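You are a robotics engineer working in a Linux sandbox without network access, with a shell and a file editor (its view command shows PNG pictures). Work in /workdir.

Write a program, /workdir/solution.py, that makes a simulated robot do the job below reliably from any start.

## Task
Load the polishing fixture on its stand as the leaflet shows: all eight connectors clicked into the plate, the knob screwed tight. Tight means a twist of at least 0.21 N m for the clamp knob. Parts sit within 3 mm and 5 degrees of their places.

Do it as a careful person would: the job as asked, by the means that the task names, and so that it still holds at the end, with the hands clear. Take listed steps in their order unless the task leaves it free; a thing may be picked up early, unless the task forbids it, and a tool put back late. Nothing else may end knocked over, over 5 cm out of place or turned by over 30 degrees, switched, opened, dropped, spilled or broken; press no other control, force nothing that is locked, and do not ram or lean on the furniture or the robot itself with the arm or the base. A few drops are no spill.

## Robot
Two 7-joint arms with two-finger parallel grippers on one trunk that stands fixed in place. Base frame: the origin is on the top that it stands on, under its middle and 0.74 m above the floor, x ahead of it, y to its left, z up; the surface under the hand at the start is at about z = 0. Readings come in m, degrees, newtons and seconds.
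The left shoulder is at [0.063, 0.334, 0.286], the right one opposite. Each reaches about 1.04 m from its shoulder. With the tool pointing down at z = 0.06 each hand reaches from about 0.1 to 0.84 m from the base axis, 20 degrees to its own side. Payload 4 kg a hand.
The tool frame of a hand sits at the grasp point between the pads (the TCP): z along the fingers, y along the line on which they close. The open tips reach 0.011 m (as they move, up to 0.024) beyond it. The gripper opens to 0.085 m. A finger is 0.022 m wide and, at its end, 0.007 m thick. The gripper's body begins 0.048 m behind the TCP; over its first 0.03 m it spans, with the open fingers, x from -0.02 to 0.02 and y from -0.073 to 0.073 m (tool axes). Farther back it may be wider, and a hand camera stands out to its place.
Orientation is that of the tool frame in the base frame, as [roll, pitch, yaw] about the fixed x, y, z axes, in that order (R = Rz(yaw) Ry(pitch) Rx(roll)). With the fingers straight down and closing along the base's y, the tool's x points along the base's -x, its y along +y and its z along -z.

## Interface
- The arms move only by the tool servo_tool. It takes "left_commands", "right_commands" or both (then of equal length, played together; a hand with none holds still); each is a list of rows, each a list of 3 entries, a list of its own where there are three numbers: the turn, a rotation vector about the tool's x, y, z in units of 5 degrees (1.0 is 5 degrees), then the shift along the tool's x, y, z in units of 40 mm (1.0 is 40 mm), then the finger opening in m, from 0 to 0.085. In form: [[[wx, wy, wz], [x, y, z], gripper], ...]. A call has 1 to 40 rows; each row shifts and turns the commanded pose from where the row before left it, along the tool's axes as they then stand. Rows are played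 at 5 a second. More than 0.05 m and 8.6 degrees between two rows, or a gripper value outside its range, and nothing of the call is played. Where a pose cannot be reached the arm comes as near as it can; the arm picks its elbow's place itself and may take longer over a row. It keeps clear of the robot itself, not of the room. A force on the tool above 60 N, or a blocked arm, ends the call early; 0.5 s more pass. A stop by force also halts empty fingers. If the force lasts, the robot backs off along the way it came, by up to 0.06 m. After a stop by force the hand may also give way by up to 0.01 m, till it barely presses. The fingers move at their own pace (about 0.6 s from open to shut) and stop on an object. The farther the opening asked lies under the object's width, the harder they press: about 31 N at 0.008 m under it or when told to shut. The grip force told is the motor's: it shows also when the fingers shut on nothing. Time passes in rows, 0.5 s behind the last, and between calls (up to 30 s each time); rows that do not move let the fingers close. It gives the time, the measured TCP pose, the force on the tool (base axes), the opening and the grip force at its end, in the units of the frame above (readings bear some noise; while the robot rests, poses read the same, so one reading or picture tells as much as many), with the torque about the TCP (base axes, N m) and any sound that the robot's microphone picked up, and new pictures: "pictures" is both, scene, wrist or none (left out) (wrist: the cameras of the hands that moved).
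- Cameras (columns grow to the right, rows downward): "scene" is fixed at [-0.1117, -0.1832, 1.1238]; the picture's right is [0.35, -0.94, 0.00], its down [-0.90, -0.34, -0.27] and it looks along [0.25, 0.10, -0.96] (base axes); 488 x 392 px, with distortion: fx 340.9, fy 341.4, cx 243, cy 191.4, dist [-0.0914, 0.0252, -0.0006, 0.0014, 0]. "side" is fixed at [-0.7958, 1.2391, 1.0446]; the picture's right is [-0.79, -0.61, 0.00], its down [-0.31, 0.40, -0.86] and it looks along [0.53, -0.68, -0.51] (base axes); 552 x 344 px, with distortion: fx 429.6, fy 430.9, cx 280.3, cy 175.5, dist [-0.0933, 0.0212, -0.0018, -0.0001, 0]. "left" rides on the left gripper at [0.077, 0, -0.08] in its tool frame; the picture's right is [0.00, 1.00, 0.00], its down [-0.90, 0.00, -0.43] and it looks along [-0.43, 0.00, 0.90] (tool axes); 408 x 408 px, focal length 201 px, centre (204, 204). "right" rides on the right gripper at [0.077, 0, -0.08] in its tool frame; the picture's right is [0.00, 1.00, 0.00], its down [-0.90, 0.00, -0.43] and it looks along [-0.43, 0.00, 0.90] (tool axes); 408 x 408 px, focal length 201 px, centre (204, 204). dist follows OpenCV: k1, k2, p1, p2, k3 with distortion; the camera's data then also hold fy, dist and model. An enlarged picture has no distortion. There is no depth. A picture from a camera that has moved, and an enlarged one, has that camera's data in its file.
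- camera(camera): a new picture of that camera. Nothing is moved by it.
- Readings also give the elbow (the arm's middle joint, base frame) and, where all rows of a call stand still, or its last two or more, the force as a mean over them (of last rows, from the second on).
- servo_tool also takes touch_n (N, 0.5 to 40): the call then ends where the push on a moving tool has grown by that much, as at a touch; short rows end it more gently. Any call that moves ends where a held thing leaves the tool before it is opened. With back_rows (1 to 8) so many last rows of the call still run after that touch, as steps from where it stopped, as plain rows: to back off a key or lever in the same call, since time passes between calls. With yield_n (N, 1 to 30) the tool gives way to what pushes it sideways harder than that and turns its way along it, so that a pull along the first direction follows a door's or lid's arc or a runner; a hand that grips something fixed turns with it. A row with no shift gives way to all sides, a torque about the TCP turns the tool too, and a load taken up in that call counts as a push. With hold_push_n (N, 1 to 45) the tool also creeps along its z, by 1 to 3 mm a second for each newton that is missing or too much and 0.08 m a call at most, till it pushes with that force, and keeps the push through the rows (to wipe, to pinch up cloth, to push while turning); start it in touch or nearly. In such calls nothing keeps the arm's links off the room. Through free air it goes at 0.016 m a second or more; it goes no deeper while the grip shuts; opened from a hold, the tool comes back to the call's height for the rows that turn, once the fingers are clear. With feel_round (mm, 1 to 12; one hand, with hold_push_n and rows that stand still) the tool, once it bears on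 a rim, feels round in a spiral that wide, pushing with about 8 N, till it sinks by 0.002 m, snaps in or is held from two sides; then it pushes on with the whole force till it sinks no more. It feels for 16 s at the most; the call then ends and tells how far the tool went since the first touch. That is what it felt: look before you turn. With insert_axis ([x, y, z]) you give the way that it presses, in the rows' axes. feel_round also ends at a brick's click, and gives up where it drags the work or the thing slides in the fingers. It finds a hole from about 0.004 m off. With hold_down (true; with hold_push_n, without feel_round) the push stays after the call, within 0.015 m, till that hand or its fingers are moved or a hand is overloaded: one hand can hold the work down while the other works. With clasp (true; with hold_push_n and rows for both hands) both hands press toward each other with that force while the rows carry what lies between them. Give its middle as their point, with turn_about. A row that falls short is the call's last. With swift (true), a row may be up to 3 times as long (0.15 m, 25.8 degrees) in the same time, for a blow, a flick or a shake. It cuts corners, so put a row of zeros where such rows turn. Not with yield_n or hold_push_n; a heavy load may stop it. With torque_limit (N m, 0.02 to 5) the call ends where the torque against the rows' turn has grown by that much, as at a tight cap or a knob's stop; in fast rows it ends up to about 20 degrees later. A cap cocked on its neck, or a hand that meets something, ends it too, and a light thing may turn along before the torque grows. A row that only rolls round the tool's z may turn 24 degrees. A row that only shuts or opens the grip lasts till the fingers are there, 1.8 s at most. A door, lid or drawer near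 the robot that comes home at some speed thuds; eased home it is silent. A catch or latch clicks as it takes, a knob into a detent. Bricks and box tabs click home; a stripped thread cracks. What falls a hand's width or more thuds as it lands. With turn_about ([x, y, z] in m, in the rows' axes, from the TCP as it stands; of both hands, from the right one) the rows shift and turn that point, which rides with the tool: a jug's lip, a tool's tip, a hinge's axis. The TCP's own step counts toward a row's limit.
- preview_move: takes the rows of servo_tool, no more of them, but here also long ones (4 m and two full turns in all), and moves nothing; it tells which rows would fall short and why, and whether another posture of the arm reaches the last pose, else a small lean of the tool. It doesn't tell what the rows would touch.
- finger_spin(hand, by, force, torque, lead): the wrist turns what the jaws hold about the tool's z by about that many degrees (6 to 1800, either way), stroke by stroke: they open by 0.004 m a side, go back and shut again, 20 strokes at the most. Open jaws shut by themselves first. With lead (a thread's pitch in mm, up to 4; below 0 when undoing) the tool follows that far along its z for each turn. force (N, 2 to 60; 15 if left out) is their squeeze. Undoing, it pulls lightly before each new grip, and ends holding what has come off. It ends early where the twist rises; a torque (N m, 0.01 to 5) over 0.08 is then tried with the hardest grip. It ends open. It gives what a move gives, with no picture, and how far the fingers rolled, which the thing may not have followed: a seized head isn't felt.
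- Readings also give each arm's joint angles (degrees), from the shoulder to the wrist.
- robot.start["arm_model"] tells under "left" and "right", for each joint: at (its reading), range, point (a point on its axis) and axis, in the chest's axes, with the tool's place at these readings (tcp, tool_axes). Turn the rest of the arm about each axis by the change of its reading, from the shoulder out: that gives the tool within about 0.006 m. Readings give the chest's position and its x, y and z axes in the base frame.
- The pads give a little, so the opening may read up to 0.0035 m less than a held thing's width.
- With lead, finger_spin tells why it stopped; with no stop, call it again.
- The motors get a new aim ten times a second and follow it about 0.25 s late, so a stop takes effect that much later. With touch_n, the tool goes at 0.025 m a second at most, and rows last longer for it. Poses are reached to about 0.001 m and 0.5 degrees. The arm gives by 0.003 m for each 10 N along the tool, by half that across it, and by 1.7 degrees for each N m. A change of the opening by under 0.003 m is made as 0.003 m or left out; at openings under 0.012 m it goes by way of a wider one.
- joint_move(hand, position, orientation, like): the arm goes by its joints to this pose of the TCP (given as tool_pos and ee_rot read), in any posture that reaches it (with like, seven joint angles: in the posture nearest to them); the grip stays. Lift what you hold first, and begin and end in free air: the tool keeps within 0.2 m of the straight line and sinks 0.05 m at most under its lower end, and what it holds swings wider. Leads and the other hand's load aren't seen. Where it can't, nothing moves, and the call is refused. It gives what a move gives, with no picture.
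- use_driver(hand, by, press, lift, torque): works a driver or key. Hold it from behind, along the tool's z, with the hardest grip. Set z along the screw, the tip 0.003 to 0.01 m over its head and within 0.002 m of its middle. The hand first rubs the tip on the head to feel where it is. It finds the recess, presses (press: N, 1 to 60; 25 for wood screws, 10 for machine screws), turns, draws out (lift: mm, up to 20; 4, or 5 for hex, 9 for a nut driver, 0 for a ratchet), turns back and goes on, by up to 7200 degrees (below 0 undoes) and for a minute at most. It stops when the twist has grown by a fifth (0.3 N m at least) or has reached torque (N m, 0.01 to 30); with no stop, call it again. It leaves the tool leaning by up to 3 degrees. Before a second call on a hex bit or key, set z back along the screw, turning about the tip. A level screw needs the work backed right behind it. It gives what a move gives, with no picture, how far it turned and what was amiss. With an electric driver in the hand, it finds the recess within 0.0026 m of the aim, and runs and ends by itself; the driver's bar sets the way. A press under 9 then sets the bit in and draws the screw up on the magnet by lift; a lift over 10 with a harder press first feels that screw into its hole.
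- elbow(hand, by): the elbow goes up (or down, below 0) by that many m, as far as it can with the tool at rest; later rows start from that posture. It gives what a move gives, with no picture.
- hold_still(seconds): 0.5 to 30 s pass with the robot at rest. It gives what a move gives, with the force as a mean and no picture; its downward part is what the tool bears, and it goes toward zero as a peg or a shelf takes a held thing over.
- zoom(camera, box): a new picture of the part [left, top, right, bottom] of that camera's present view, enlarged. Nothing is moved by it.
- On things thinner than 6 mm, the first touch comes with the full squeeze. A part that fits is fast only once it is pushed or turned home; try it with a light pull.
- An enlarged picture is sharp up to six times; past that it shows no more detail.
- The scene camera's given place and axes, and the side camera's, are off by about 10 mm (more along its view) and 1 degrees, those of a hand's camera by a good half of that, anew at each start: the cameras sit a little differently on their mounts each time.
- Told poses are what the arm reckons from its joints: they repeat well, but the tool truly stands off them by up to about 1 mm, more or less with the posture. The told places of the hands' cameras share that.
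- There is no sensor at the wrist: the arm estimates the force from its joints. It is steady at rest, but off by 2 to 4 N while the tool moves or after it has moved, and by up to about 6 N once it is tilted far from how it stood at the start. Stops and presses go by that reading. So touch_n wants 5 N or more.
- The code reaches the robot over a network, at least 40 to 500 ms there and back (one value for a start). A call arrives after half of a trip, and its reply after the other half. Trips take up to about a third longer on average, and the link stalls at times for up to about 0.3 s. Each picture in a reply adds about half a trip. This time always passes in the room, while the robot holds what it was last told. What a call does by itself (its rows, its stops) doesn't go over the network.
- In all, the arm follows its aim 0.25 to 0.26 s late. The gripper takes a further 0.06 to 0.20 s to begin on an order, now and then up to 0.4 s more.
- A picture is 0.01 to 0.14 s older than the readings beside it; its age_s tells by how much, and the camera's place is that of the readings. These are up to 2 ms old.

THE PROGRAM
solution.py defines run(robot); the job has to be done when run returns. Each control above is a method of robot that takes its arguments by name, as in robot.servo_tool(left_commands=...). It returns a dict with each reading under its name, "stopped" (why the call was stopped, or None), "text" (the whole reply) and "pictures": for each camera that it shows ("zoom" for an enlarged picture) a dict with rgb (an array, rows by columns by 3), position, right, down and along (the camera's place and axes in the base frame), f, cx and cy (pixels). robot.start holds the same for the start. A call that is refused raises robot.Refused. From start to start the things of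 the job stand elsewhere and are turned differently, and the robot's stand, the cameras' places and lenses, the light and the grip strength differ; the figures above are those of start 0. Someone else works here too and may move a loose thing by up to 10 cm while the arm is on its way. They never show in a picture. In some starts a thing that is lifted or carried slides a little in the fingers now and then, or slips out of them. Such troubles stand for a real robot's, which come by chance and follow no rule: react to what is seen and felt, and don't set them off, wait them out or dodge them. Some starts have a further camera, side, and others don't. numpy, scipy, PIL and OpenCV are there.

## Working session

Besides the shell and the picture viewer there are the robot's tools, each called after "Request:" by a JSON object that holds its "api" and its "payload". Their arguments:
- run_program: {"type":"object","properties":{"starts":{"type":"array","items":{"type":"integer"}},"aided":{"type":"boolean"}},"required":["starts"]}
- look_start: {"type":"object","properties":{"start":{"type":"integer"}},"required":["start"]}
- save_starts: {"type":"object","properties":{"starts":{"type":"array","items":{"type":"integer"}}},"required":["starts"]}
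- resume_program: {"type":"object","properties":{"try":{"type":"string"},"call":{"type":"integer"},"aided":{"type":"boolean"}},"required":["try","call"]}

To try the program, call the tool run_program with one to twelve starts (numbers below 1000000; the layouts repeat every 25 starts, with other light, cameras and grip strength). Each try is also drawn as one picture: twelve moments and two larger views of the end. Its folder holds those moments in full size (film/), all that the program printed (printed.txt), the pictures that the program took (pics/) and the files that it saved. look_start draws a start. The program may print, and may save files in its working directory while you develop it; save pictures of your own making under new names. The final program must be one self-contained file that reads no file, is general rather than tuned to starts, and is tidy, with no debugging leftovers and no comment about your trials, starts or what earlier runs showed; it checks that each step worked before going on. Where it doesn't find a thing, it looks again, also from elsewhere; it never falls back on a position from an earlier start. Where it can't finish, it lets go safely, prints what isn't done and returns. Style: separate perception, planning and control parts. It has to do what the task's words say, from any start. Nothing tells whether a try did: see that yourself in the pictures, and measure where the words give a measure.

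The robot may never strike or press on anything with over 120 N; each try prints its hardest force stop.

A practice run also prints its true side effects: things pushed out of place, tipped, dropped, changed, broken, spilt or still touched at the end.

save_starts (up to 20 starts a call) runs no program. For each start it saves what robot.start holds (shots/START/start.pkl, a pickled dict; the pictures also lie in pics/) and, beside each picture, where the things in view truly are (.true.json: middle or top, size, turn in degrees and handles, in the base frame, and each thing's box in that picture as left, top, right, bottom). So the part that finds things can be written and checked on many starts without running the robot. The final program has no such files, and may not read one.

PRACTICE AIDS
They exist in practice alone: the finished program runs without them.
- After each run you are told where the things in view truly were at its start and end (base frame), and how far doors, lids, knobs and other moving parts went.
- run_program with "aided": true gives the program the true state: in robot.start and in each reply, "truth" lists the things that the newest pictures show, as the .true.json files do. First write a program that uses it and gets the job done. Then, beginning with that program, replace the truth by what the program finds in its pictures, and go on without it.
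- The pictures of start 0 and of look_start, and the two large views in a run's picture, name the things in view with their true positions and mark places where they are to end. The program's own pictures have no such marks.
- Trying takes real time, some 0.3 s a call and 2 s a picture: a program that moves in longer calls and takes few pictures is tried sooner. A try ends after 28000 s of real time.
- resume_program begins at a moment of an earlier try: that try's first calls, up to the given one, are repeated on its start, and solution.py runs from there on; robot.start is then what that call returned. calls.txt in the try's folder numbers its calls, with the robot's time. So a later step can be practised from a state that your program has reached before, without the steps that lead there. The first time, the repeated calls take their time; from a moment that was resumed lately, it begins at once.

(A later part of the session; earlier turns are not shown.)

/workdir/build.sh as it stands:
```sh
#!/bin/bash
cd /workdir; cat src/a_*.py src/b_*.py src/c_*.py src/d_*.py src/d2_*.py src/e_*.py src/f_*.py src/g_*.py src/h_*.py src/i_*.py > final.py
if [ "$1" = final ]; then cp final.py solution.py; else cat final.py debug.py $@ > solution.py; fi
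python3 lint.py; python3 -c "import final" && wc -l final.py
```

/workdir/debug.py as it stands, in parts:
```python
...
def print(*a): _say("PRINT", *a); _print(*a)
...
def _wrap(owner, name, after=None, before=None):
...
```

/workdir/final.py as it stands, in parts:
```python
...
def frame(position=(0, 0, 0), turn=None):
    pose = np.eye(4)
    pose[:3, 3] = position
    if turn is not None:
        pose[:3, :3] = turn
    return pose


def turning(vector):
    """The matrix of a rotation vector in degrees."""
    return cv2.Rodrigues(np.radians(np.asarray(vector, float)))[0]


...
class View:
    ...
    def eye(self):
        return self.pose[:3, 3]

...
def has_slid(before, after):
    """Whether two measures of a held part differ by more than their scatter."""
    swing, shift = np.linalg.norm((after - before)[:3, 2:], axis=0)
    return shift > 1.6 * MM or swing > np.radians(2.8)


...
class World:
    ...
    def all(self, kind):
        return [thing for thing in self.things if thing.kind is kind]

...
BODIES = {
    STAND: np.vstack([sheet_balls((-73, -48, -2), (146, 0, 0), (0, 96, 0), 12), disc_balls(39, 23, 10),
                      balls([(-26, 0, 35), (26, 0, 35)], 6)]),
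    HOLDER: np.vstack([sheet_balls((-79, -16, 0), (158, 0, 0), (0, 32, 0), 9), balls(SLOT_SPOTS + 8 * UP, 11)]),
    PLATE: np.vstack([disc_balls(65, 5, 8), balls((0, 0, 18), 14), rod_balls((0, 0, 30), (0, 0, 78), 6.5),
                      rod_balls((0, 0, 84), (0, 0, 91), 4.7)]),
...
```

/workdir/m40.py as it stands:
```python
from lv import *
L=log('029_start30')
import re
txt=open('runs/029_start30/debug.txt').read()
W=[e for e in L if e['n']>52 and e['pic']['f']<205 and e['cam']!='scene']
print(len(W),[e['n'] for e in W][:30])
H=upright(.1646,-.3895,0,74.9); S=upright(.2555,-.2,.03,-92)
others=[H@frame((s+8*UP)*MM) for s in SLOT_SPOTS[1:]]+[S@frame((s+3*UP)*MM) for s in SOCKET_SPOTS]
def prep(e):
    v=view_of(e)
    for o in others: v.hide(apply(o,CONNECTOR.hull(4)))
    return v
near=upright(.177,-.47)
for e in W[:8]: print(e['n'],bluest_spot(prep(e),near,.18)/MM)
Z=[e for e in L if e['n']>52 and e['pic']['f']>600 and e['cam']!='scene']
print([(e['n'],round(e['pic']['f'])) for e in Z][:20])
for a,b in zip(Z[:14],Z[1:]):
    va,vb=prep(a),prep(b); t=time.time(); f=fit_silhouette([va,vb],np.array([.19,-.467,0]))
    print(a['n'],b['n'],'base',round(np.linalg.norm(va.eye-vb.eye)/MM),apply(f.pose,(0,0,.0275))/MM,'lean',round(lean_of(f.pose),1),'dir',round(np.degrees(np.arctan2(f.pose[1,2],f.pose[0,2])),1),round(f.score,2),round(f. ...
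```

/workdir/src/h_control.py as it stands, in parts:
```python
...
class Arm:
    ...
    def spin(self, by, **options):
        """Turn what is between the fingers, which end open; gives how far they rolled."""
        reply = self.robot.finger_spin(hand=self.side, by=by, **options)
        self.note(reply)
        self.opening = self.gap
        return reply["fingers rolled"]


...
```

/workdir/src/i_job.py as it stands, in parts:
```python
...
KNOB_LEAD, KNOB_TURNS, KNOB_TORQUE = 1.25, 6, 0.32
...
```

```bash
cd /workdir; cp old/final_before_wrap.py fb.py; python3 - <<'E'
import final as a, fb as b, numpy as np
print(np.abs(a.SLOPE_KERNEL-b.SLOPE_KERNEL).max(), np.abs(a.PARTITION-b.PARTITION).max(), np.abs(a.MAST-b.MAST).max(), np.abs(a.HAND_BODY-b.HAND_BODY).max())
for (k,x),(l,y) in zip(a.BODIES.items(),b.BODIES.items()): print(k.name,np.abs(x-y).max(), k.outline and np.abs(k.outline.rows-l.outline.rows).max())
print(max(np.abs(x.pose-y.pose).max() for x,y in zip(a.FALLEN_GRASPS,b.FALLEN_GRASPS)),len(a.FALLEN_GRASPS),len(b.FALLEN_GRASPS))
r=np.random.default_rng(0)
print(all(a.has_slid(np.eye(4),p)==b.has_slid(np.eye(4),p) for p in [a.frame(r.normal(0,.001,3),a.turning(r.normal(0,2,3))) for _ in range(500)]))
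E
rm fb.py; python3 p2.py "[2,5,7,14]"; python3 m40.py | tail -4; cp exp.py old/exp_drop.py; cat old/exp_tight.py; grep -h "finge" runs/029_start17/debug.txt | cut -c1-330
```

```text
0.0 0.0 0.0 0.0
stand 0.0 0.0
connector holder 0.0 0.0
polishing plate 0.0 0.0
boot guide 0.0 0.0
large ring weight 0.0 0.0
small ring weight 0.0 0.0
clamp knob 0.0 0.0
connector 0.0 None
leaflet 0.0 0.0
0.0 68 68
True
== 2 [ 0.25 -0.24] travel 161 cpu 10 stage/switch/tilted [1, 6, 7] helps
== 5 [ 0.25 -0.2 ] travel 183 cpu 13 stage/switch/tilted [2, 8, 8] helps
== 7 [ 0.25 -0.2 ] travel 190 cpu 17 stage/switch/tilted [3, 8, 6] helps
== 14 [ 0.25 -0.24] travel 160 cpu 12 stage/switch/tilted [2, 8, 3] helps
76 78 base 87 [ 199.67 -468.93    4.5 ] lean 90.0 dir -9.9 0.51 0.52 0.54
78 79 base 92 [ 199.59 -468.82    4.5 ] lean 90.0 dir -10.1 0.64 0.67 0.71
79 82 base 90 [ 199.38 -468.53    4.5 ] lean 90.0 dir -9.7 0.64 0.65 0.6
82 85 base 81 [ 199.68 -468.57    4.5 ] lean 90.0 dir -9.9 0.98 1.0 0.6

def _gauge(r, s, arm, goal):
    def tq():
        rep = arm.robot._r.hold_still(seconds=0.5)
        return rep[arm.side + "_torque"][2]
    arm.aim = arm.pose
    t_open = tq()
    arm.set_fingers(0.0)
    y0, base = yaw_of(arm.pose), arm.aim
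    out = [("open", t_open), ("shut", tq())]
    for a in (-1.5, -3, -4.5, -6, -9, -12, -16, -20, -30, -40):
        arm.move(base @ upright(0, 0, 0, a))
        out.append((a, round((yaw_of(arm.pose) - y0 + 180) % 360 - 180, 1), tq()))
    arm.set_fingers(0.046)
    out.append(("open", tq()))
    _say("TIGHT", out)
    t = arm.spin(200, force=15, torque=KNOB_TORQUE, lead=KNOB_LEAD)
_wrap(Handler, "screw_on", _gauge)
[345 t664]   finge l {'by': 1800, 'force': 15, 'torque': 0.32, 'lead': 1.25} [204.9  50.1 145.9] F[ 1.8 -0.8 -1.1] g46.7  ['fingers rolled: 930.0', 'strokes: 6'] T[0.28, 0.12, -0.09]
[346 t724]   finge l {'by': 1800, 'force': 15, 'torque': 0.32, 'lead': 1.25} [204.9  50.4 142.8] F[ 0.8  1.7 -1.3] g46.7  ['fingers rolled: 720.0', 'strokes: 5'] T[-0.13, 0.25, -0.02]
[347 t780]   finge l {'by': 1800, 'force': 15, 'torque': 0.32, 'lead': 1.25} [204.7  50.  140.8] F[ 0.9  2.  -0.2] g46.7 the twist at the wrist rose to the torque asked for ['fingers rolled: 502.0', 'strokes: 5', 'stopped: the twist at the wrist rose to the torque asked for'] T[0.01, 0.23, -0.11]
[360 t832]   finge l {'by': 200, 'force': 15, 'torque': 0.32, 'lead': 1.25} [205.3  50.2 140.2] F[ 1.5  1.2 -0.2] g46.7 the twist at the wrist rose to the torque asked for ['fingers rolled: 34.0', 'strokes: 2', 'stopped: the twist at the wrist rose to the torque asked for'] T[0.04, 0.16, -0.1]
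```

```bash
cd /workdir; cat > exp.py <<'E'

def _more(r, s, arm, goal):
    for tq in (0.32, 0.45, 0.6, 0.9):
        arm.heard = ""
        t = arm.spin(120, force=15, torque=tq, lead=KNOB_LEAD)
        _print("TQ", tq, t, arm.heard, (arm.stopped or "")[-28:])
_wrap(Handler, "screw_on", _more)
E
./build.sh exp.py | tail -1
```

```text
2236 final.py
```

Request:
{"api": "run_program", "payload": {"starts": [52,55,57,64,66,59,60,63,68,69,51,56]}}

```text
start 52: the program ran to its end; ended at 922 s after 533 calls; force stops 0; side effects: none; picture: runs/031_start52/film.png
truly, at the start (base frame, m): polishing plate middle [0.054, -0.143, 0.047], turned 136.0 degrees; boot guide middle [-0.168, -0.096, 0.015], turned -99.0 degrees; large ring weight middle [0.371, -0.518, 0.007], turned 156.0 degrees; small ring weight middle [0.652, -0.332, 0.007], turned 144.0 degrees; cured connector middle [0.185, -0.364, 0.036], turned -25.0 degrees; cured connector middle [0.223, -0.382, 0.036], turned -25.0 degrees; cured connector middle [0.261, -0.4, 0.036], turned -25.0 degrees; cured connector middle [0.299, -0.418, 0.036], turned -25.0 degrees; cured connector middle [0.364, -0.379, 0.036], turned -19.0 degrees; cured connector middle [0.404, -0.392, 0.036], turned -19.0 degrees; cured connector middle [0.444, -0.406, 0.036], turned -19.0 degrees; cured connector middle [0.484, -0.419, 0.036], turned -19.0 degrees; clamp knob middle [0.358, -0.218, 0.009], turned -92.0 degrees; leaflet middle [0.461, -0.048, 0.133], turned -37.0 degrees; near connector holder middle [0.242, -0.391, 0.009], turned -25.0 degrees; far connector holder middle [0.424, -0.399, 0.009], turned -19.0 degrees
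truly, at the end (base frame, m): polishing plate middle [0.252, -0.244, 0.077], turned 135.0 degrees; boot guide middle [0.053, -0.165, 0.015], turned -33.0 degrees; large ring weight middle [0.371, -0.518, 0.007], turned 156.0 degrees; small ring weight middle [0.652, -0.332, 0.007], turned 144.0 degrees; cured connector middle [0.233, -0.289, 0.06], turned 136.0 degrees; cured connector middle [0.207, -0.226, 0.06], turned 137.0 degrees; cured connector middle [0.27, -0.288, 0.06], turned -45.0 degrees; cured connector middle [0.207, -0.262, 0.06], turned 135.0 degrees; cured connector middle [0.296, -0.226, 0.06], turned -46.0 degrees; cured connector middle [0.233, -0.2, 0.06], turned 136.0 degrees; cured connector middle [0.296, -0.263, 0.06], turned -45.0 degrees; cured connector middle [0.27, -0.2, 0.06], turned 135.0 degrees; clamp knob middle [0.358, -0.218, 0.009], turned -92.0 degrees
Setback: the polishing plate slipped out.
Setback: the right arm didn't arrive: stopped (right hand): the held thing left the tool; the commanded pose is now the measured one.
Setback: the connector slipped out.
Setback: the boot guide has slid in the fingers.
Setback: the boot guide doesn't go down.
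Setback: the boot guide doesn't go down.
Setback: the boot guide doesn't go down.
Setback: the boot guide doesn't go down.
Setback: the boot guide doesn't go down.
Setback: the boot guide doesn't go down.
Setback: the boot guide has slid in the fingers.
Setback: the boot guide doesn't go down.
Setback: the boot guide doesn't go down.
Setback: the boot guide doesn't go down.
Setback: the boot guide doesn't go down.
Setback: the boot guide doesn't go down.
Setback: the boot guide doesn't go down.
Setback: the boot guide doesn't go down.
Setback: the boot guide doesn't go down.
Setback: the boot guide doesn't go down.
Setback: the boot guide doesn't go down.
Setback: the boot guide doesn't go down.
Setback: the boot guide has slid in the fingers.
Setback: the boot guide doesn't go down.
Stopped (Failure): too many setbacks in a row.
Not done: the boot guide, the large ring weight, the small ring weight, the clamp knob.
end {'calls': 533, 't': 922.2, 'pics': 148}

start 55: the program ran to its end; ended at 785 s after 415 calls; force stops 0; side effects: none; picture: runs/031_start55/film.png
truly, at the start (base frame, m): polishing plate middle [0.138, -0.019, 0.047], turned -171.0 degrees; boot guide middle [0.16, 0.175, 0.015], turned -107.0 degrees; large ring weight middle [0.41, -0.45, 0.007], turned 6.0 degrees; small ring weight middle [0.317, -0.557, 0.007], turned 171.0 degrees; cured connector middle [0.181, -0.329, 0.036], turned -105.0 degrees; cured connector middle [0.17, -0.369, 0.036], turned -105.0 degrees; cured connector middle [0.159, -0.41, 0.036], turned -105.0 degrees; cured connector middle [0.148, -0.45, 0.036], turned -105.0 degrees; cured connector middle [0.29, -0.344, 0.036], turned -99.0 degrees; cured connector middle [0.284, -0.385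, 0.036], turned -99.0 degrees; cured connector middle [0.277, -0.427, 0.036], turned -99.0 degrees; cured connector middle [0.27, -0.468, 0.036], turned -99.0 degrees; clamp knob middle [0.25, 0.058, 0.009], turned -143.0 degrees; leaflet middle [0.483, -0.132, 0.133], turned -101.0 degrees; far connector holder middle [0.28, -0.406, 0.009], turned -99.0 degrees; near connector holder middle [0.164, -0.389, 0.009], turned -105.0 degrees
truly, at the end (base frame, m): polishing plate middle [0.255, -0.2, 0.077], turned -92.0 degrees; boot guide middle [0.255, -0.2, 0.073], turned -47.0 degrees; large ring weight middle [0.255, -0.199, 0.094], turned 64.0 degrees; small ring weight middle [0.255, -0.199, 0.108], turned -101.0 degrees; cured connector middle [0.235, -0.244, 0.061], turned 88.0 degrees; cured connector middle [0.211, -0.18, 0.061], turned -92.0 degrees; cured connector middle [0.21, -0.217, 0.061], turned -91.0 degrees; cured connector middle [0.238, -0.155, 0.061], turned 88.0 degrees; cured connector middle [0.275, -0.156, 0.061], turned -91.0 degrees; cured connector middle [0.299, -0.219, 0.061], turned -91.0 degrees; cured connector middle [0.3, -0.183, 0.061], turned -92.0 degrees; cured connector middle [0.272, -0.245, 0.061], turned -92.0 degrees; clamp knob middle [0.255, -0.2, 0.124], turned 118.0 degrees
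Setback: the left arm can't come down in this posture.
Setback: the right arm didn't arrive: stopped (right hand): the held thing left the tool; the commanded pose is now the measured one.
Setback: the connector slipped out.
Setback: the connector has slid in the fingers.
Setback: the connector has slid in the fingers.
TQ 0.32 2.0  rose to the torque asked for
TQ 0.45 1.0  rose to the torque asked for
TQ 0.6 40.0  rose to the torque asked for
TQ 0.9 120.0  
The fixture is loaded and the knob is tight.
end {'calls': 415, 't': 784.6, 'pics': 128}

start 57: the program ran to its end; ended at 164 s after 144 calls; force stops 0; side effects: none; picture: runs/031_start57/film.png
truly, at the start (base frame, m): polishing plate middle [0.243, 0.027, 0.047], turned -50.0 degrees; boot guide middle [0.358, 0.27, 0.015], turned 83.0 degrees; large ring weight middle [0.214, -0.611, 0.007], turned 75.0 degrees; small ring weight middle [0.422, -0.524, 0.007], turned 133.0 degrees; cured connector middle [0.15, -0.315, 0.036], turned -79.0 degrees; cured connector middle [0.158, -0.356, 0.036], turned -79.0 degrees; cured connector middle [0.166, -0.398, 0.036], turned -79.0 degrees; cured connector middle [0.174, -0.439, 0.036], turned -79.0 degrees; cured connector middle [0.284, -0.377, 0.036], turned -75.0 degrees; cured connector middle [0.295, -0.418, 0.036], turned -75.0 degrees; cured connector middle [0.306, -0.458, 0.036], turned -75.0 degrees; cured connector middle [0.317, -0.499, 0.036], turned -75.0 degrees; clamp knob middle [0.442, 0.014, 0.009], turned 85.0 degrees; leaflet middle [0.462, -0.242, 0.133], turned -92.0 degrees; far connector holder middle [0.3, -0.438, 0.009], turned -75.0 degrees; near connector holder middle [0.162, -0.377, 0.009], turned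 -79.0 degrees
truly, at the end (base frame, m): polishing plate middle [0.28, -0.084, 0.053], turned -45.0 degrees; boot guide middle [0.358, 0.27, 0.015], turned 83.0 degrees; large ring weight middle [0.214, -0.611, 0.007], turned 75.0 degrees; small ring weight middle [0.422, -0.524, 0.007], turned 133.0 degrees; cured connector middle [0.15, -0.315, 0.036], turned -79.0 degrees; cured connector middle [0.158, -0.356, 0.036], turned -79.0 degrees; cured connector middle [0.166, -0.398, 0.036], turned -79.0 degrees; cured connector middle [0.174, -0.439, 0.036], turned -79.0 degrees; cured connector middle [0.261, -0.041, 0.032], turned -45.0 degrees; cured connector middle [0.296, -0.043, 0.038], turned -45.0 degrees; cured connector middle [0.324, -0.067, 0.035], turned -45.0 degrees; cured connector middle [0.317, -0.498, 0.036], turned -75.0 degrees; clamp knob middle [0.442, 0.014, 0.009], turned 85.0 degrees
Setback: the connector doesn't find its socket.
Setback: the polishing plate isn't seen in its place.
Setback: the polishing plate isn't seen in its place.
Setback: the polishing plate isn't seen in its place.
Setback: the polishing plate isn't seen in its place.
Setback: the polishing plate isn't seen in its place.
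Setback: the polishing plate isn't seen in its place.
Setback: the polishing plate isn't seen in its place.
Setback: the polishing plate isn't seen in its place.
Setback: the polishing plate isn't seen in its place.
Setback: the polishing plate isn't seen in its place.
Setback: the polishing plate isn't seen in its place.
Setback: the polishing plate isn't seen in its place.
Setback: the polishing plate isn't seen in its place.
Setback: the polishing plate isn't seen in its place.
Setback: the polishing plate isn't seen in its place.
Setback: the polishing plate isn't seen in its place.
Setback: the polishing plate isn't seen in its place.
Setback: the polishing plate isn't seen in its place.
Setback: the polishing plate isn't seen in its place.
Setback: the polishing plate isn't seen in its place.
Stopped (Failure): too many setbacks in a row.
Not done: the far four connectors, the near four connectors, the boot guide, the large ring weight, the small ring weight, the clamp knob.
end {'calls': 144, 't': 164.2, 'pics': 71}

start 64: the program ran to its end; ended at 886 s after 375 calls; force stops 0; side effects: none; picture: runs/031_start64/film.png
truly, at the start (base frame, m): polishing plate middle [0.114, -0.095, 0.047], turned 20.0 degrees; boot guide middle [-0.092, -0.213, 0.015], turned 67.0 degrees; large ring weight middle [0.421, -0.588, 0.007], turned -149.0 degrees; small ring weight middle [0.486, -0.322, 0.007], turned -137.0 degrees; cured connector middle [0.299, -0.406, 0.036], turned -66.0 degrees; cured connector middle [0.316, -0.444, 0.036], turned -66.0 degrees; cured connector middle [0.333, -0.482, 0.036], turned -66.0 degrees; cured connector middle [0.351, -0.521, 0.036], turned -66.0 degrees; cured connector middle [0.404, -0.346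, 0.036], turned -54.0 degrees; cured connector middle [0.429, -0.38, 0.036], turned -54.0 degrees; cured connector middle [0.454, -0.414, 0.036], turned -54.0 degrees; cured connector middle [0.478, -0.448, 0.036], turned -54.0 degrees; clamp knob middle [0.29, -0.137, 0.009], turned -178.0 degrees; leaflet middle [0.382, 0.017, 0.133], turned -40.0 degrees; near connector holder middle [0.325, -0.463, 0.009], turned -66.0 degrees; far connector holder middle [0.441, -0.397, 0.009], turned -54.0 degrees
truly, at the end (base frame, m): polishing plate middle [0.251, -0.244, 0.077], turned -47.0 degrees; boot guide middle [0.251, -0.244, 0.073], turned 89.0 degrees; large ring weight middle [0.252, -0.244, 0.094], turned -60.0 degrees; small ring weight middle [0.252, -0.244, 0.108], turned -122.0 degrees; cured connector middle [0.207, -0.225, 0.061], turned -47.0 degrees; cured connector middle [0.268, -0.289, 0.061], turned -46.0 degrees; cured connector middle [0.232, -0.288, 0.061], turned -46.0 degrees; cured connector middle [0.206, -0.261, 0.061], turned -47.0 degrees; cured connector middle [0.234, -0.199, 0.061], turned -47.0 degrees; cured connector middle [0.296, -0.227, 0.061], turned -47.0 degrees; cured connector middle [0.271, -0.2, 0.061], turned -46.0 degrees; cured connector middle [0.295, -0.264, 0.061], turned -46.0 degrees; clamp knob middle [0.251, -0.244, 0.124], turned 63.0 degrees
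Setback: the boot guide doesn't go down.
TQ 0.32 2.0  rose to the torque asked for
TQ 0.45 2.0  rose to the torque asked for
TQ 0.6 120.0  
TQ 0.9 110.0  okes slip, at about 0.82 N m
The fixture is loaded and the knob is tight.
end {'calls': 375, 't': 885.9, 'pics': 109}

start 66: the program ran to its end; ended at 743 s after 366 calls; force stops 0; side effects: none; picture: runs/031_start66/film.png
truly, at the start (base frame, m): polishing plate middle [0.22, -0.031, 0.047], turned -36.0 degrees; boot guide middle [0.124, 0.193, 0.015], turned -99.0 degrees; large ring weight middle [0.061, -0.485, 0.007], turned 95.0 degrees; small ring weight middle [0.394, -0.484, 0.007], turned -115.0 degrees; cured connector middle [0.187, -0.371, 0.036], turned -74.0 degrees; cured connector middle [0.198, -0.411, 0.036], turned -74.0 degrees; cured connector middle [0.21, -0.452, 0.036], turned -74.0 degrees; cured connector middle [0.222, -0.492, 0.036], turned -74.0 degrees; cured connector middle [0.344, -0.277, 0.036], turned -99.0 degrees; cured connector middle [0.338, -0.318, 0.036], turned -99.0 degrees; cured connector middle [0.331, -0.36, 0.036], turned -99.0 degrees; cured connector middle [0.324, -0.401, 0.036], turned -99.0 degrees; clamp knob middle [0.403, 0.05, 0.009], turned 79.0 degrees; leaflet middle [0.511, -0.196, 0.133], turned -91.0 degrees; far connector holder middle [0.334, -0.339, 0.009], turned -99.0 degrees; near connector holder middle [0.204, -0.431, 0.009], turned -74.0 degrees
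truly, at the end (base frame, m): polishing plate middle [0.255, -0.2, 0.077], turned -92.0 degrees; boot guide middle [0.255, -0.2, 0.073], turned 179.0 degrees; large ring weight middle [0.255, -0.2, 0.095], turned -102.0 degrees; small ring weight middle [0.255, -0.2, 0.108], turned -72.0 degrees; cured connector middle [0.21, -0.217, 0.061], turned -91.0 degrees; cured connector middle [0.235, -0.244, 0.061], turned 89.0 degrees; cured connector middle [0.211, -0.181, 0.061], turned -91.0 degrees; cured connector middle [0.238, -0.155, 0.061], turned 89.0 degrees; cured connector middle [0.272, -0.245, 0.061], turned -92.0 degrees; cured connector middle [0.275, -0.156, 0.061], turned -92.0 degrees; cured connector middle [0.299, -0.22, 0.061], turned -91.0 degrees; cured connector middle [0.3, -0.183, 0.061], turned -92.0 degrees; clamp knob middle [0.255, -0.2, 0.124], turned 29.0 degrees
TQ 0.32 2.0  rose to the torque asked for
TQ 0.45 2.0  rose to the torque asked for
TQ 0.6 2.0  rose to the torque asked for
TQ 0.9 120.0  
The fixture is loaded and the knob is tight.
end {'calls': 366, 't': 743.2, 'pics': 109}

start 59: the program ran to its end; ended at 772 s after 344 calls; force stops 0; side effects: none; picture: runs/031_start59/film.png
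truly, at the start (base frame, m): polishing plate middle [0.134, 0.16, 0.047], turned 169.0 degrees; boot guide middle [0.2, 0.346, 0.015], turned -107.0 degrees; large ring weight middle [0.293, -0.432, 0.007], turned 73.0 degrees; small ring weight middle [0.39, -0.367, 0.007], turned 52.0 degrees; cured connector middle [0.213, -0.15, 0.036], turned -117.0 degrees; cured connector middle [0.194, -0.188, 0.036], turned -117.0 degrees; cured connector middle [0.176, -0.225, 0.036], turned -117.0 degrees; cured connector middle [0.157, -0.263, 0.036], turned -117.0 degrees; cured connector middle [0.33, -0.122, 0.036], turned -81.0 degrees; cured connector middle [0.337, -0.164, 0.036], turned -81.0 degrees; cured connector middle [0.343, -0.205, 0.036], turned -81.0 degrees; cured connector middle [0.35, -0.246, 0.036], turned -81.0 degrees; clamp knob middle [0.474, 0.192, 0.009], turned -5.0 degrees; leaflet middle [0.491, -0.064, 0.133], turned -89.0 degrees; far connector holder middle [0.34, -0.184, 0.009], turned -81.0 degrees; near connector holder middle [0.185, -0.207, 0.009], turned -117.0 degrees
truly, at the end (base frame, m): polishing plate middle [0.255, 0.0, 0.077], turned 88.0 degrees; boot guide middle [0.255, 0.0, 0.073], turned -137.0 degrees; large ring weight middle [0.256, 0.0, 0.094], turned 161.0 degrees; small ring weight middle [0.256, 0.0, 0.108], turned 135.0 degrees; cured connector middle [0.21, -0.017, 0.061], turned -92.0 degrees; cured connector middle [0.238, 0.045, 0.061], turned -91.0 degrees; cured connector middle [0.235, -0.044, 0.061], turned -92.0 degrees; cured connector middle [0.211, 0.019, 0.061], turned 89.0 degrees; cured connector middle [0.272, -0.045, 0.061], turned -92.0 degrees; cured connector middle [0.3, 0.017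, 0.061], turned -92.0 degrees; cured connector middle [0.275, 0.044, 0.061], turned -92.0 degrees; cured connector middle [0.299, -0.02, 0.061], turned 89.0 degrees; clamp knob middle [0.255, 0.0, 0.124], turned -109.0 degrees
TQ 0.32 2.0  rose to the torque asked for
TQ 0.45 2.0  rose to the torque asked for
TQ 0.6 2.0  rose to the torque asked for
TQ 0.9 120.0  
The fixture is loaded and the knob is tight.
end {'calls': 344, 't': 771.9, 'pics': 103}

start 60: the program ran to its end; ended at 738 s after 313 calls; force stops 0; side effects: none; picture: runs/031_start60/film.png
truly, at the start (base frame, m): polishing plate middle [0.253, 0.1, 0.047], turned 54.0 degrees; boot guide middle [0.464, 0.261, 0.015], turned -41.0 degrees; large ring weight middle [0.221, -0.52, 0.007], turned -100.0 degrees; small ring weight middle [0.31, -0.533, 0.007], turned -156.0 degrees; cured connector middle [0.357, -0.252, 0.036], turned -95.0 degrees; cured connector middle [0.353, -0.294, 0.036], turned -95.0 degrees; cured connector middle [0.349, -0.335, 0.036], turned -95.0 degrees; cured connector middle [0.345, -0.377, 0.036], turned -95.0 degrees; clamp knob middle [0.362, -0.074, 0.009], turned 102.0 degrees; leaflet middle [0.505, -0.159, 0.133], turned -87.0 degrees; far connector holder middle [0.351, -0.314, 0.009], turned -95.0 degrees
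truly, at the end (base frame, m): polishing plate middle [0.255, -0.1, 0.077], turned 88.0 degrees; boot guide middle [0.255, -0.1, 0.073], turned -137.0 degrees; large ring weight middle [0.255, -0.1, 0.094], turned -57.0 degrees; small ring weight middle [0.255, -0.1, 0.108], turned -38.0 degrees; cured connector middle [0.238, -0.055, 0.061], turned -92.0 degrees; cured connector middle [0.275, -0.056, 0.061], turned -92.0 degrees; cured connector middle [0.299, -0.12, 0.061], turned -91.0 degrees; cured connector middle [0.3, -0.083, 0.061], turned 89.0 degrees; clamp knob middle [0.255, -0.1, 0.124], turned 67.0 degrees
TQ 0.32 2.0  rose to the torque asked for
TQ 0.45 30.0  rose to the torque asked for
TQ 0.6 58.0  rose to the torque asked for
TQ 0.9 120.0  
The fixture is loaded and the knob is tight.
end {'calls': 313, 't': 737.9, 'pics': 97}

start 63: the program ran to its end; ended at 794 s after 349 calls; force stops 0; side effects: none; picture: runs/031_start63/film.png
truly, at the start (base frame, m): polishing plate middle [0.25, 0.318, 0.047], turned -74.0 degrees; boot guide middle [0.218, 0.553, 0.015], turned 153.0 degrees; large ring weight middle [-0.012, -0.237, 0.007], turned -80.0 degrees; small ring weight middle [0.256, -0.223, 0.007], turned 103.0 degrees; cured connector middle [0.095, 0.051, 0.036], turned -73.0 degrees; cured connector middle [0.107, 0.011, 0.036], turned -73.0 degrees; cured connector middle [0.12, -0.029, 0.036], turned -73.0 degrees; cured connector middle [0.132, -0.069, 0.036], turned -73.0 degrees; cured connector middle [0.247, -0.041, 0.036], turned -57.0 degrees; cured connector middle [0.27, -0.076, 0.036], turned -57.0 degrees; cured connector middle [0.293, -0.111, 0.036], turned -57.0 degrees; cured connector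 middle [0.316, -0.146, 0.036], turned -57.0 degrees; clamp knob middle [0.073, 0.127, 0.009], turned 36.0 degrees; leaflet middle [0.462, 0.047, 0.133], turned -91.0 degrees; far connector holder middle [0.281, -0.093, 0.009], turned -57.0 degrees; near connector holder middle [0.113, -0.009, 0.009], turned -73.0 degrees
truly, at the end (base frame, m): polishing plate middle [0.205, 0.1, 0.077], turned -92.0 degrees; boot guide middle [0.205, 0.1, 0.073], turned 89.0 degrees; large ring weight middle [0.205, 0.1, 0.094], turned -5.0 degrees; small ring weight middle [0.205, 0.1, 0.108], turned 57.0 degrees; cured connector middle [0.16, 0.083, 0.061], turned -92.0 degrees; cured connector middle [0.161, 0.12, 0.061], turned -92.0 degrees; cured connector middle [0.188, 0.145, 0.061], turned -91.0 degrees; clamp knob middle [0.205, 0.1, 0.124], turned -16.0 degrees
Setback: the boot guide doesn't go down.
TQ 0.32 2.0  rose to the torque asked for
TQ 0.45 2.0  rose to the torque asked for
TQ 0.6 120.0  
TQ 0.9 120.0  
The fixture is loaded and the knob is tight.
end {'calls': 349, 't': 794.0, 'pics': 115}

start 68: the program ran to its end; ended at 931 s after 353 calls; force stops 0; side effects: none; picture: runs/031_start68/film.png
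truly, at the start (base frame, m): polishing plate middle [0.119, 0.104, 0.047], turned 86.0 degrees; boot guide middle [0.356, 0.302, 0.015], turned -56.0 degrees; large ring weight middle [0.288, -0.469, 0.007], turned 99.0 degrees; small ring weight middle [0.434, -0.338, 0.007], turned -29.0 degrees; cured connector middle [0.178, -0.263, 0.036], turned -89.0 degrees; cured connector middle [0.179, -0.305, 0.036], turned -89.0 degrees; cured connector middle [0.179, -0.347, 0.036], turned -89.0 degrees; cured connector middle [0.18, -0.389, 0.036], turned -89.0 degrees; cured connector middle [0.271, -0.229, 0.036], turned -98.0 degrees; cured connector middle [0.266, -0.27, 0.036], turned -98.0 degrees; cured connector middle [0.26, -0.312, 0.036], turned -98.0 degrees; cured connector middle [0.255, -0.354, 0.036], turned -98.0 degrees; clamp knob middle [0.371, 0.132, 0.009], turned 177.0 degrees; leaflet middle [0.517, -0.065, 0.133], turned -89.0 degrees; leaflet middle [0.876, -0.18, 0.133], turned 90.0 degrees
truly, at the end (base frame, m): polishing plate middle [0.255, -0.1, 0.077], turned 88.0 degrees; boot guide middle [0.255, -0.1, 0.073], turned 178.0 degrees; large ring weight middle [0.255, -0.1, 0.094], turned 156.0 degrees; small ring weight middle [0.255, -0.1, 0.108], turned 29.0 degrees; cured connector middle [0.235, -0.144, 0.061], turned -91.0 degrees; cured connector middle [0.211, -0.08, 0.061], turned 88.0 degrees; cured connector middle [0.21, -0.117, 0.061], turned -91.0 degrees; cured connector middle [0.238, -0.055, 0.061], turned -92.0 degrees; cured connector middle [0.275, -0.056, 0.061], turned -91.0 degrees; cured connector middle [0.272, -0.145, 0.061], turned -91.0 degrees; cured connector middle [0.299, -0.119, 0.061], turned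 -91.0 degrees; cured connector middle [0.3, -0.083, 0.061], turned -91.0 degrees; clamp knob middle [0.255, -0.1, 0.124], turned 120.0 degrees
Setback: the fingers didn't close on the boot guide.
Setback: something was moved.
Setback: the boot guide doesn't go down.
Setback: the boot guide has slid in the fingers.
TQ 0.32 2.0  rose to the torque asked for
TQ 0.45 27.0  rose to the torque asked for
TQ 0.6 120.0  
TQ 0.9 120.0  
The fixture is loaded and the knob is tight.
end {'calls': 353, 't': 930.5, 'pics': 104}

start 69: the program ran to its end; ended at 724 s after 355 calls; force stops 0; side effects: none; picture: runs/031_start69/film.png
truly, at the start (base frame, m): polishing plate middle [0.15, 0.182, 0.047], turned -150.0 degrees; boot guide middle [0.21, 0.4, 0.015], turned -35.0 degrees; large ring weight middle [0.161, -0.386, 0.007], turned 179.0 degrees; small ring weight middle [0.098, -0.221, 0.007], turned 142.0 degrees; cured connector middle [0.19, -0.127, 0.036], turned -76.0 degrees; cured connector middle [0.2, -0.168, 0.036], turned -76.0 degrees; cured connector middle [0.21, -0.209, 0.036], turned -76.0 degrees; cured connector middle [0.22, -0.249, 0.036], turned -76.0 degrees; cured connector middle [0.332, -0.127, 0.036], turned -94.0 degrees; cured connector middle [0.329, -0.169, 0.036], turned -94.0 degrees; cured connector middle [0.327, -0.211, 0.036], turned -94.0 degrees; cured connector middle [0.324, -0.253, 0.036], turned -94.0 degrees; clamp knob middle [0.288, 0.136, 0.009], turned -24.0 degrees; leaflet middle [0.472, -0.007, 0.133], turned -89.0 degrees; far connector holder middle [0.328, -0.19, 0.009], turned -94.0 degrees; near connector holder middle [0.205, -0.188, 0.009], turned -76.0 degrees
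truly, at the end (base frame, m): polishing plate middle [0.255, 0.0, 0.077], turned 88.0 degrees; boot guide middle [0.255, 0.0, 0.073], turned -2.0 degrees; large ring weight middle [0.255, 0.0, 0.095], turned 162.0 degrees; small ring weight middle [0.255, 0.0, 0.108], turned -175.0 degrees; cured connector middle [0.238, 0.045, 0.061], turned -92.0 degrees; cured connector middle [0.211, 0.02, 0.061], turned -92.0 degrees; cured connector middle [0.235, -0.044, 0.061], turned -91.0 degrees; cured connector middle [0.21, -0.017, 0.061], turned -92.0 degrees; cured connector middle [0.272, -0.045, 0.061], turned -92.0 degrees; cured connector middle [0.275, 0.044, 0.061], turned -92.0 degrees; cured connector middle [0.3, 0.017, 0.061], turned -91.0 degrees; cured connector middle [0.299, -0.019, 0.061], turned -91.0 degrees; clamp knob middle [0.255, 0.0, 0.124], turned -98.0 degrees
Setback: the fingers didn't close on the small ring weight.
Setback: something was moved.
Setback: the small ring weight has slid in the fingers.
TQ 0.32 2.0  rose to the torque asked for
TQ 0.45 2.0  rose to the torque asked for
TQ 0.6 53.0  rose to the torque asked for
TQ 0.9 120.0  
The fixture is loaded and the knob is tight.
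end {'calls': 355, 't': 723.8, 'pics': 106}

start 51: the program ran to its end; ended at 789 s after 409 calls; force stops 0; side effects: none; picture: runs/031_start51/film.png
truly, at the start (base frame, m): polishing plate middle [0.119, 0.171, 0.047], turned 111.0 degrees; boot guide middle [0.324, 0.43, 0.015], turned 37.0 degrees; large ring weight middle [0.483, -0.337, 0.007], turned -121.0 degrees; small ring weight middle [0.315, -0.25, 0.007], turned 28.0 degrees; cured connector middle [0.081, -0.048, 0.036], turned -80.0 degrees; cured connector middle [0.088, -0.089, 0.036], turned -80.0 degrees; cured connector middle [0.096, -0.13, 0.036], turned -80.0 degrees; cured connector middle [0.103, -0.172, 0.036], turned -80.0 degrees; cured connector middle [0.24, -0.183, 0.036], turned -110.0 degrees; cured connector middle [0.225, -0.222, 0.036], turned -110.0 degrees; cured connector middle [0.21, -0.262, 0.036], turned -110.0 degrees; cured connector middle [0.196, -0.301, 0.036], turned -110.0 degrees; clamp knob middle [0.349, 0.291, 0.009], turned -122.0 degrees; leaflet middle [0.475, 0.031, 0.133], turned -92.0 degrees; far connector holder middle [0.218, -0.242, 0.009], turned -110.0 degrees
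truly, at the end (base frame, m): polishing plate middle [0.255, 0.0, 0.077], turned 88.0 degrees; boot guide middle [0.255, 0.0, 0.073], turned -91.0 degrees; large ring weight middle [0.255, 0.001, 0.094], turned -76.0 degrees; small ring weight middle [0.255, 0.001, 0.108], turned 57.0 degrees; cured connector middle [0.238, 0.045, 0.061], turned 89.0 degrees; cured connector middle [0.3, 0.017, 0.061], turned -91.0 degrees; cured connector middle [0.275, 0.044, 0.061], turned -92.0 degrees; clamp knob middle [0.255, 0.0, 0.124], turned -104.0 degrees
Setback: the polishing plate has slid in the fingers.
Setback: the connector slipped out.
Setback: the connector slipped out.
Setback: the boot guide has slid in the fingers.
Setback: the large ring weight has slid in the fingers.
TQ 0.32 11.0  rose to the torque asked for
TQ 0.45 2.0  rose to the torque asked for
TQ 0.6 29.0  rose to the torque asked for
TQ 0.9 120.0  
The fixture is loaded and the knob is tight.
end {'calls': 409, 't': 789.2, 'pics': 132}

start 56: the program ran to its end; ended at 753 s after 317 calls; force stops 0; side effects: none; picture: runs/031_start56/film.png
truly, at the start (base frame, m): polishing plate middle [0.13, 0.156, 0.047], turned 132.0 degrees; boot guide middle [0.246, 0.357, 0.015], turned -15.0 degrees; large ring weight middle [0.208, -0.377, 0.007], turned -161.0 degrees; small ring weight middle [0.363, -0.374, 0.007], turned -147.0 degrees; cured connector middle [0.161, -0.044, 0.036], turned -88.0 degrees; cured connector middle [0.163, -0.086, 0.036], turned -88.0 degrees; cured connector middle [0.164, -0.128, 0.036], turned -88.0 degrees; cured connector middle [0.165, -0.17, 0.036], turned -88.0 degrees; cured connector middle [0.232, -0.13, 0.036], turned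 -84.0 degrees; cured connector middle [0.237, -0.172, 0.036], turned -84.0 degrees; cured connector middle [0.241, -0.214, 0.036], turned -84.0 degrees; cured connector middle [0.246, -0.255, 0.036], turned -84.0 degrees; clamp knob middle [0.361, 0.319, 0.009], turned 71.0 degrees; leaflet middle [0.501, -0.012, 0.133], turned -79.0 degrees; far connector holder middle [0.239, -0.193, 0.009], turned -84.0 degrees; near connector holder middle [0.163, -0.107, 0.009], turned -88.0 degrees
truly, at the end (base frame, m): polishing plate middle [0.255, 0.0, 0.077], turned 88.0 degrees; boot guide middle [0.255, 0.0, 0.073], turned -47.0 degrees; large ring weight middle [0.255, 0.001, 0.094], turned 166.0 degrees; small ring weight middle [0.255, 0.0, 0.108], turned -30.0 degrees; cured connector middle [0.235, -0.044, 0.061], turned -93.0 degrees; cured connector middle [0.21, -0.017, 0.061], turned -91.0 degrees; cured connector middle [0.211, 0.019, 0.061], turned -92.0 degrees; cured connector middle [0.272, -0.045, 0.061], turned -91.0 degrees; cured connector middle [0.275, 0.044, 0.061], turned -91.0 degrees; cured connector middle [0.299, -0.02, 0.061], turned -91.0 degrees; cured connector middle [0.3, 0.017, 0.061], turned -91.0 degrees; clamp knob middle [0.255, 0.0, 0.124], turned -66.0 degrees
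TQ 0.32 2.0  rose to the torque asked for
TQ 0.45 2.0  rose to the torque asked for
TQ 0.6 7.0  rose to the torque asked for
TQ 0.9 120.0  
The fixture is loaded and the knob is tight.
end {'calls': 317, 't': 752.9, 'pics': 96}
```

```bash
cd /workdir; grep -n "" runs/031_start57/debug.txt | sed -n '/PICK conn/,$p' | cut -c1-175 | head -120 | tail -75; grep -h "slip, at" runs/031_start64/debug.txt | cut -c1-400
```

```text
87:[90 t106]   servo r  [ 298.3 -218.    74.3] F[ 2.  -0.7  1.3] g8.7   
88:[91 t107]   servo r  [ 298.6 -217.7   74.3] F[ 1.5 -1.1 -0.1] g16.7   
89:[92 t109]   servo r  [ 298.8 -217.3  187.4] F[ 1.8 -1.5 -0.3] g16.7   
90:[93 t109] PICK connector right y270 t0 c4 [ 294.47 -416.89    7.26]
91:[94 t113]   joint r  [ 294.  -417.3  185.5] F[ 2.  -0.1  0.4] g16.7 dq6 q[-58.   4. -39. 129.   4.  48.  32.]   
92:[96 t113]   fit#45 connector holder [ 299.88 -436.7    -0.52] d[-0.16  0.44 -0.52] y105.4 s0.87/1.00
93:[98 t115]   servo r  [ 293.8 -415.6   95.8] F[ 1.6 -1.6  1.8] g16.7   
94:[99 t115]   fit#46 connector holder [ 300.01 -436.65   -0.39] d[ 0.13  0.06 -0.39] y105.5 s0.78/1.00
95:[100 t118]   servo r {'touch_n': 9} [ 294.  -415.8   48.5] F[ 1.7 -0.8  1.7] g16.7   
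96:[101 t120]   servo r  [ 294.6 -416.6   48.6] F[ 1.6 -0.7  2. ] g8.7   
97:[102 t122]   servo r  [ 294.8 -415.4  186.1] F[ 0.8 -1.3  1.1] g8.7   
98:[102 t122] PLACE connector right y270 t0 c5 [ 298.69 -180.54   33.58] 
99:[103 t126]   joint r  [ 298.4 -180.4  185.8] F[ 1.  -1.   0.4] g8.7 dq2 q[-10.  11. -48. 124.  10.  49. -43.]   
100:[104 t126]   held#47 connector d[ 0.3   0.05 -0.  ] r[ 0.01 -0.   -0.  ] s0.52/0.44 at [ 298.56 -180.38  144.81]
101:[104 t126]   fit#47 polishing plate [ 253.71 -198.93   30.6 ] d[-0.68  0.11  0.6 ] y90.0 s0.94/0.72
102:[106 t128]   servo r  [ 296.9 -179.9   98.5] F[ 2.1 -1.9  1.7] g8.7   
103:[107 t128]   held#48 connector d[ 0.23 -0.2   0.  ] r[-0.   -0.   -0.02] s0.60/0.45 at [ 297.29 -179.68   57.51]
104:[107 t128]   fit#48 polishing plate [ 253.6  -198.94   30.5 ] d[-0.11 -0.01  0.5 ] y89.9 s0.91/0.43
105:[108 t129]   servo r  [ 297.3 -180.3   91.7] F[ 1.9 -1.2  2.2] g8.7   
106:[109 t131]   servo r {'touch_n': 8} [ 297.9 -180.1   84.9] F[ 1.9 -1.4  0.6] g8.7 TOUCH  
107:[110 t142]   servo r {'hold_push_n': 9, 'feel_round': 3} [ 300.8 -183.9   78.5] F[1.  0.3 0. ] g9.1 it sank and bears again, or is held from two sides ['the right tool wen
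108:[111 t144]   servo r  [ 301.2 -183.6  186.6] F[ 2.1 -1.4 -4.4] g9.1   
109:[111 t144] PRINT Setback: the connector doesn't find its socket.
110:[111 t144] PLACE connector right y0 t0 c5 [ 297.98 -180.65   33.5 ] 
111:[112 t144]   held#49 connector d[ 3.17 -0.14 -2.25] r[ 0.11  7.5  -0.12] s0.54/0.48 at [ 304.96 -182.55  147.89]
112:[112 t144]   fit#49 polishing plate [ 253.59 -198.75   30.06] d[-0.01  0.19  0.06] y91.9 s0.10/0.68
113:[112 t144] PRINT Setback: the polishing plate isn't seen in its place.
114:[112 t144] PLACE connector right y0 t0 c8 [ 297.98 -180.65   33.5 ] 
115:[113 t145]   joint r  [ 299.8 -180.5  184.3] F[ 1.5 -0.7 -3.3] g9.1 dq1 q[ -8.  16. -45. 119.   9.  56. -41.]   
116:[114 t145]   held#50 connector d[ 0.23 -0.04 -0.03] r[ 0.16  0.   -0.07] s0.54/0.49 at [ 298.58 -180.36  145.42]
117:[114 t145]   fit#50 polishing plate [ 252.44 -199.83   29.96] d[-1.17 -0.89 -0.04] y91.9 s0.07/0.83
118:[114 t145] PRINT Setback: the polishing plate isn't seen in its place.
119:[114 t145] PLACE connector right y0 t0 c7 [ 297.98 -180.65   33.5 ] 
120:[115 t145]   held#51 connector d[ 0.   -0.02 -0.  ] r[ 0.09  0.   -0.06] s0.54/0.49 at [ 298.58 -180.35  145.42]
121:[115 t145]   fit#51 polishing plate [ 253.77 -200.04   30.16] d[ 0.17 -1.1   0.16] y91.6 s0.08/0.83
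122:[115 t145] PRINT Setback: the polishing plate isn't seen in its place.
123:[115 t145] PLACE connector right y0 t0 c7 [ 297.98 -180.65   33.5 ] 
124:[116 t145]   held#52 connector d[-0.02 -0.04  0.  ] r[ 0.2   0.   -0.08] s0.54/0.49 at [ 298.57 -180.3   145.42]
125:[116 t145]   fit#52 polishing plate [ 253.82 -198.94   30.02] d[0.21 0.   0.02] y90.4 s0.06/0.82
126:[116 t145] PRINT Setback: the polishing plate isn't seen in its place.
127:[116 t145] PLACE connector right y0 t0 c7 [ 297.98 -180.65   33.5 ] 
128:[117 t145]   held#53 connector d[ 0.06  0.04 -0.01] r[ 0.08  0.   -0.05] s0.54/0.49 at [ 298.62 -180.35  145.42]
129:[117 t145]   fit#53 polishing plate [ 254.67 -199.66   30.1 ] d[ 1.07 -0.72  0.1 ] y93.1 s0.08/0.84
130:[117 t145] PRINT Setback: the polishing plate isn't seen in its place.
131:[117 t145] PLACE connector right y0 t0 c7 [ 297.98 -180.65   33.5 ] 
132:[118 t145]   held#54 connector d[-0.02  0.06  0.  ] r[ 0.04  0.   -0.05] s0.54/0.49 at [ 298.6  -180.4   145.42]
133:[118 t145]   fit#54 polishing plate [ 252.69 -199.8    30.21] d[-0.91 -0.85  0.21] y92.1 s0.07/0.83
134:[118 t145] PRINT Setback: the polishing plate isn't seen in its place.
135:[118 t145] PLACE connector right y0 t0 c7 [ 297.98 -180.65   33.5 ] 
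136:[119 t145]   held#55 connector d[ 0. -0. -0.] r[ 0.04  0.   -0.05] s0.54/0.49 at [ 298.6  -180.4   145.42]
137:[119 t145]   fit#55 polishing plate [ 254.93 -201.2    30.12] d[ 1.33 -2.26  0.12] y93.2 s0.09/0.85
138:[119 t145] PRINT Setback: the polishing plate isn't seen in its place.
139:[119 t145] PLACE connector right y0 t0 c7 [ 297.98 -180.65   33.5 ] 
140:[120 t145]   held#56 connector d[-0. -0.  0.] r[ 0.05  0.   -0.05] s0.54/0.49 at [ 298.6  -180.4   145.42]
141:[120 t145]   fit#56 polishing plate [ 254.93 -200.1    30.22] d[ 1.33 -1.16  0.22] y93.5 s0.09/0.84
142:[120 t145] PRINT Setback: the polishing plate isn't seen in its place.
143:[120 t145] PLACE connector right y0 t0 c7 [ 297.98 -180.65   33.5 ] 
144:[121 t145]   held#57 connector d[ 0.  0. -0.] r[ 0.04  0.   -0.05] s0.54/0.49 at [ 298.61 -180.4   145.42]
145:[121 t145]   fit#57 polishing plate [ 255.03 -200.31   30.  ] d[ 1.43 -1.37 -0.  ] y91.6 s0.08/0.84
146:[121 t145] PRINT Setback: the polishing plate isn't seen in its place.
147:[121 t145] PLACE connector right y0 t0 c6 [ 297.98 -180.65   33.5 ] 
148:[122 t145]   held#58 connector d[-0. -0.  0.] r[ 0.05  0.   -0.06] s0.54/0.49 at [ 298.61 -180.39  145.42]
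149:[122 t145]   fit#58 polishing plate [ 255.05 -200.59   29.95] d[ 1.45 -1.65 -0.05] y91.6 s0.08/0.84
150:[122 t145] PRINT Setback: the polishing plate isn't seen in its place.
151:[122 t145] PLACE connector right y0 t0 c6 [ 297.98 -180.65   33.5 ] 
152:[123 t145]   held#59 connector d[-0.01  0.01  0.  ] r[ 0.03  0.   -0.05] s0.54/0.48 at [ 298.6  -180.4   145.42]
153:[123 t145]   fit#59 polishing plate [ 254.16 -199.08   30.09] d[ 0.56 -0.13  0.09] y90.9 s0.07/0.82
154:[123 t145] PRINT Setback: the polishing plate isn't seen in its place.
155:[123 t145] PLACE connector right y0 t0 c6 [ 297.98 -180.65   33.5 ] 
156:[124 t145]   held#60 connector d[ 0.01 -0.   -0.  ] r[ 0.04  0.   -0.05] s0.54/0.48 at [ 298.61 -180.4   145.42]
157:[124 t145]   fit#60 polishing plate [ 253.49 -200.62   29.92] d[-0.11 -1.67 -0.08] y91.0 s0.07/0.83
158:[124 t145] PRINT Setback: the polishing plate isn't seen in its place.
159:[124 t145] PLACE connector right y0 t0 c6 [ 297.98 -180.65   33.5 ] 
160:[125 t145]   held#61 connector d[ 0.   -0.01 -0.  ] r[ 0.04  0.   -0.05] s0.54/0.48 at [ 298.62 -180.39  145.42]
161:[125 t145]   fit#61 polishing plate [ 254.8 -199.7   30. ] d[ 1.2  -0.76 -0.  ] y90.4 s0.06/0.82
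[371 t879]   finge r {'by': 120, 'force': 15, 'torque': 0.9, 'lead': 1.25} [ 252.4 -244.   138.9] F[-0.6 -0.5  1.4] g46.1 it turns too hard, or the strokes slip, at about 0.82 N m ['fingers rolled: 110.0', 'strokes: 5', 'stopped: it turns too hard, or the strokes slip, at about 0.82 N m'] T[0.08, 0.06, 0.01]
```

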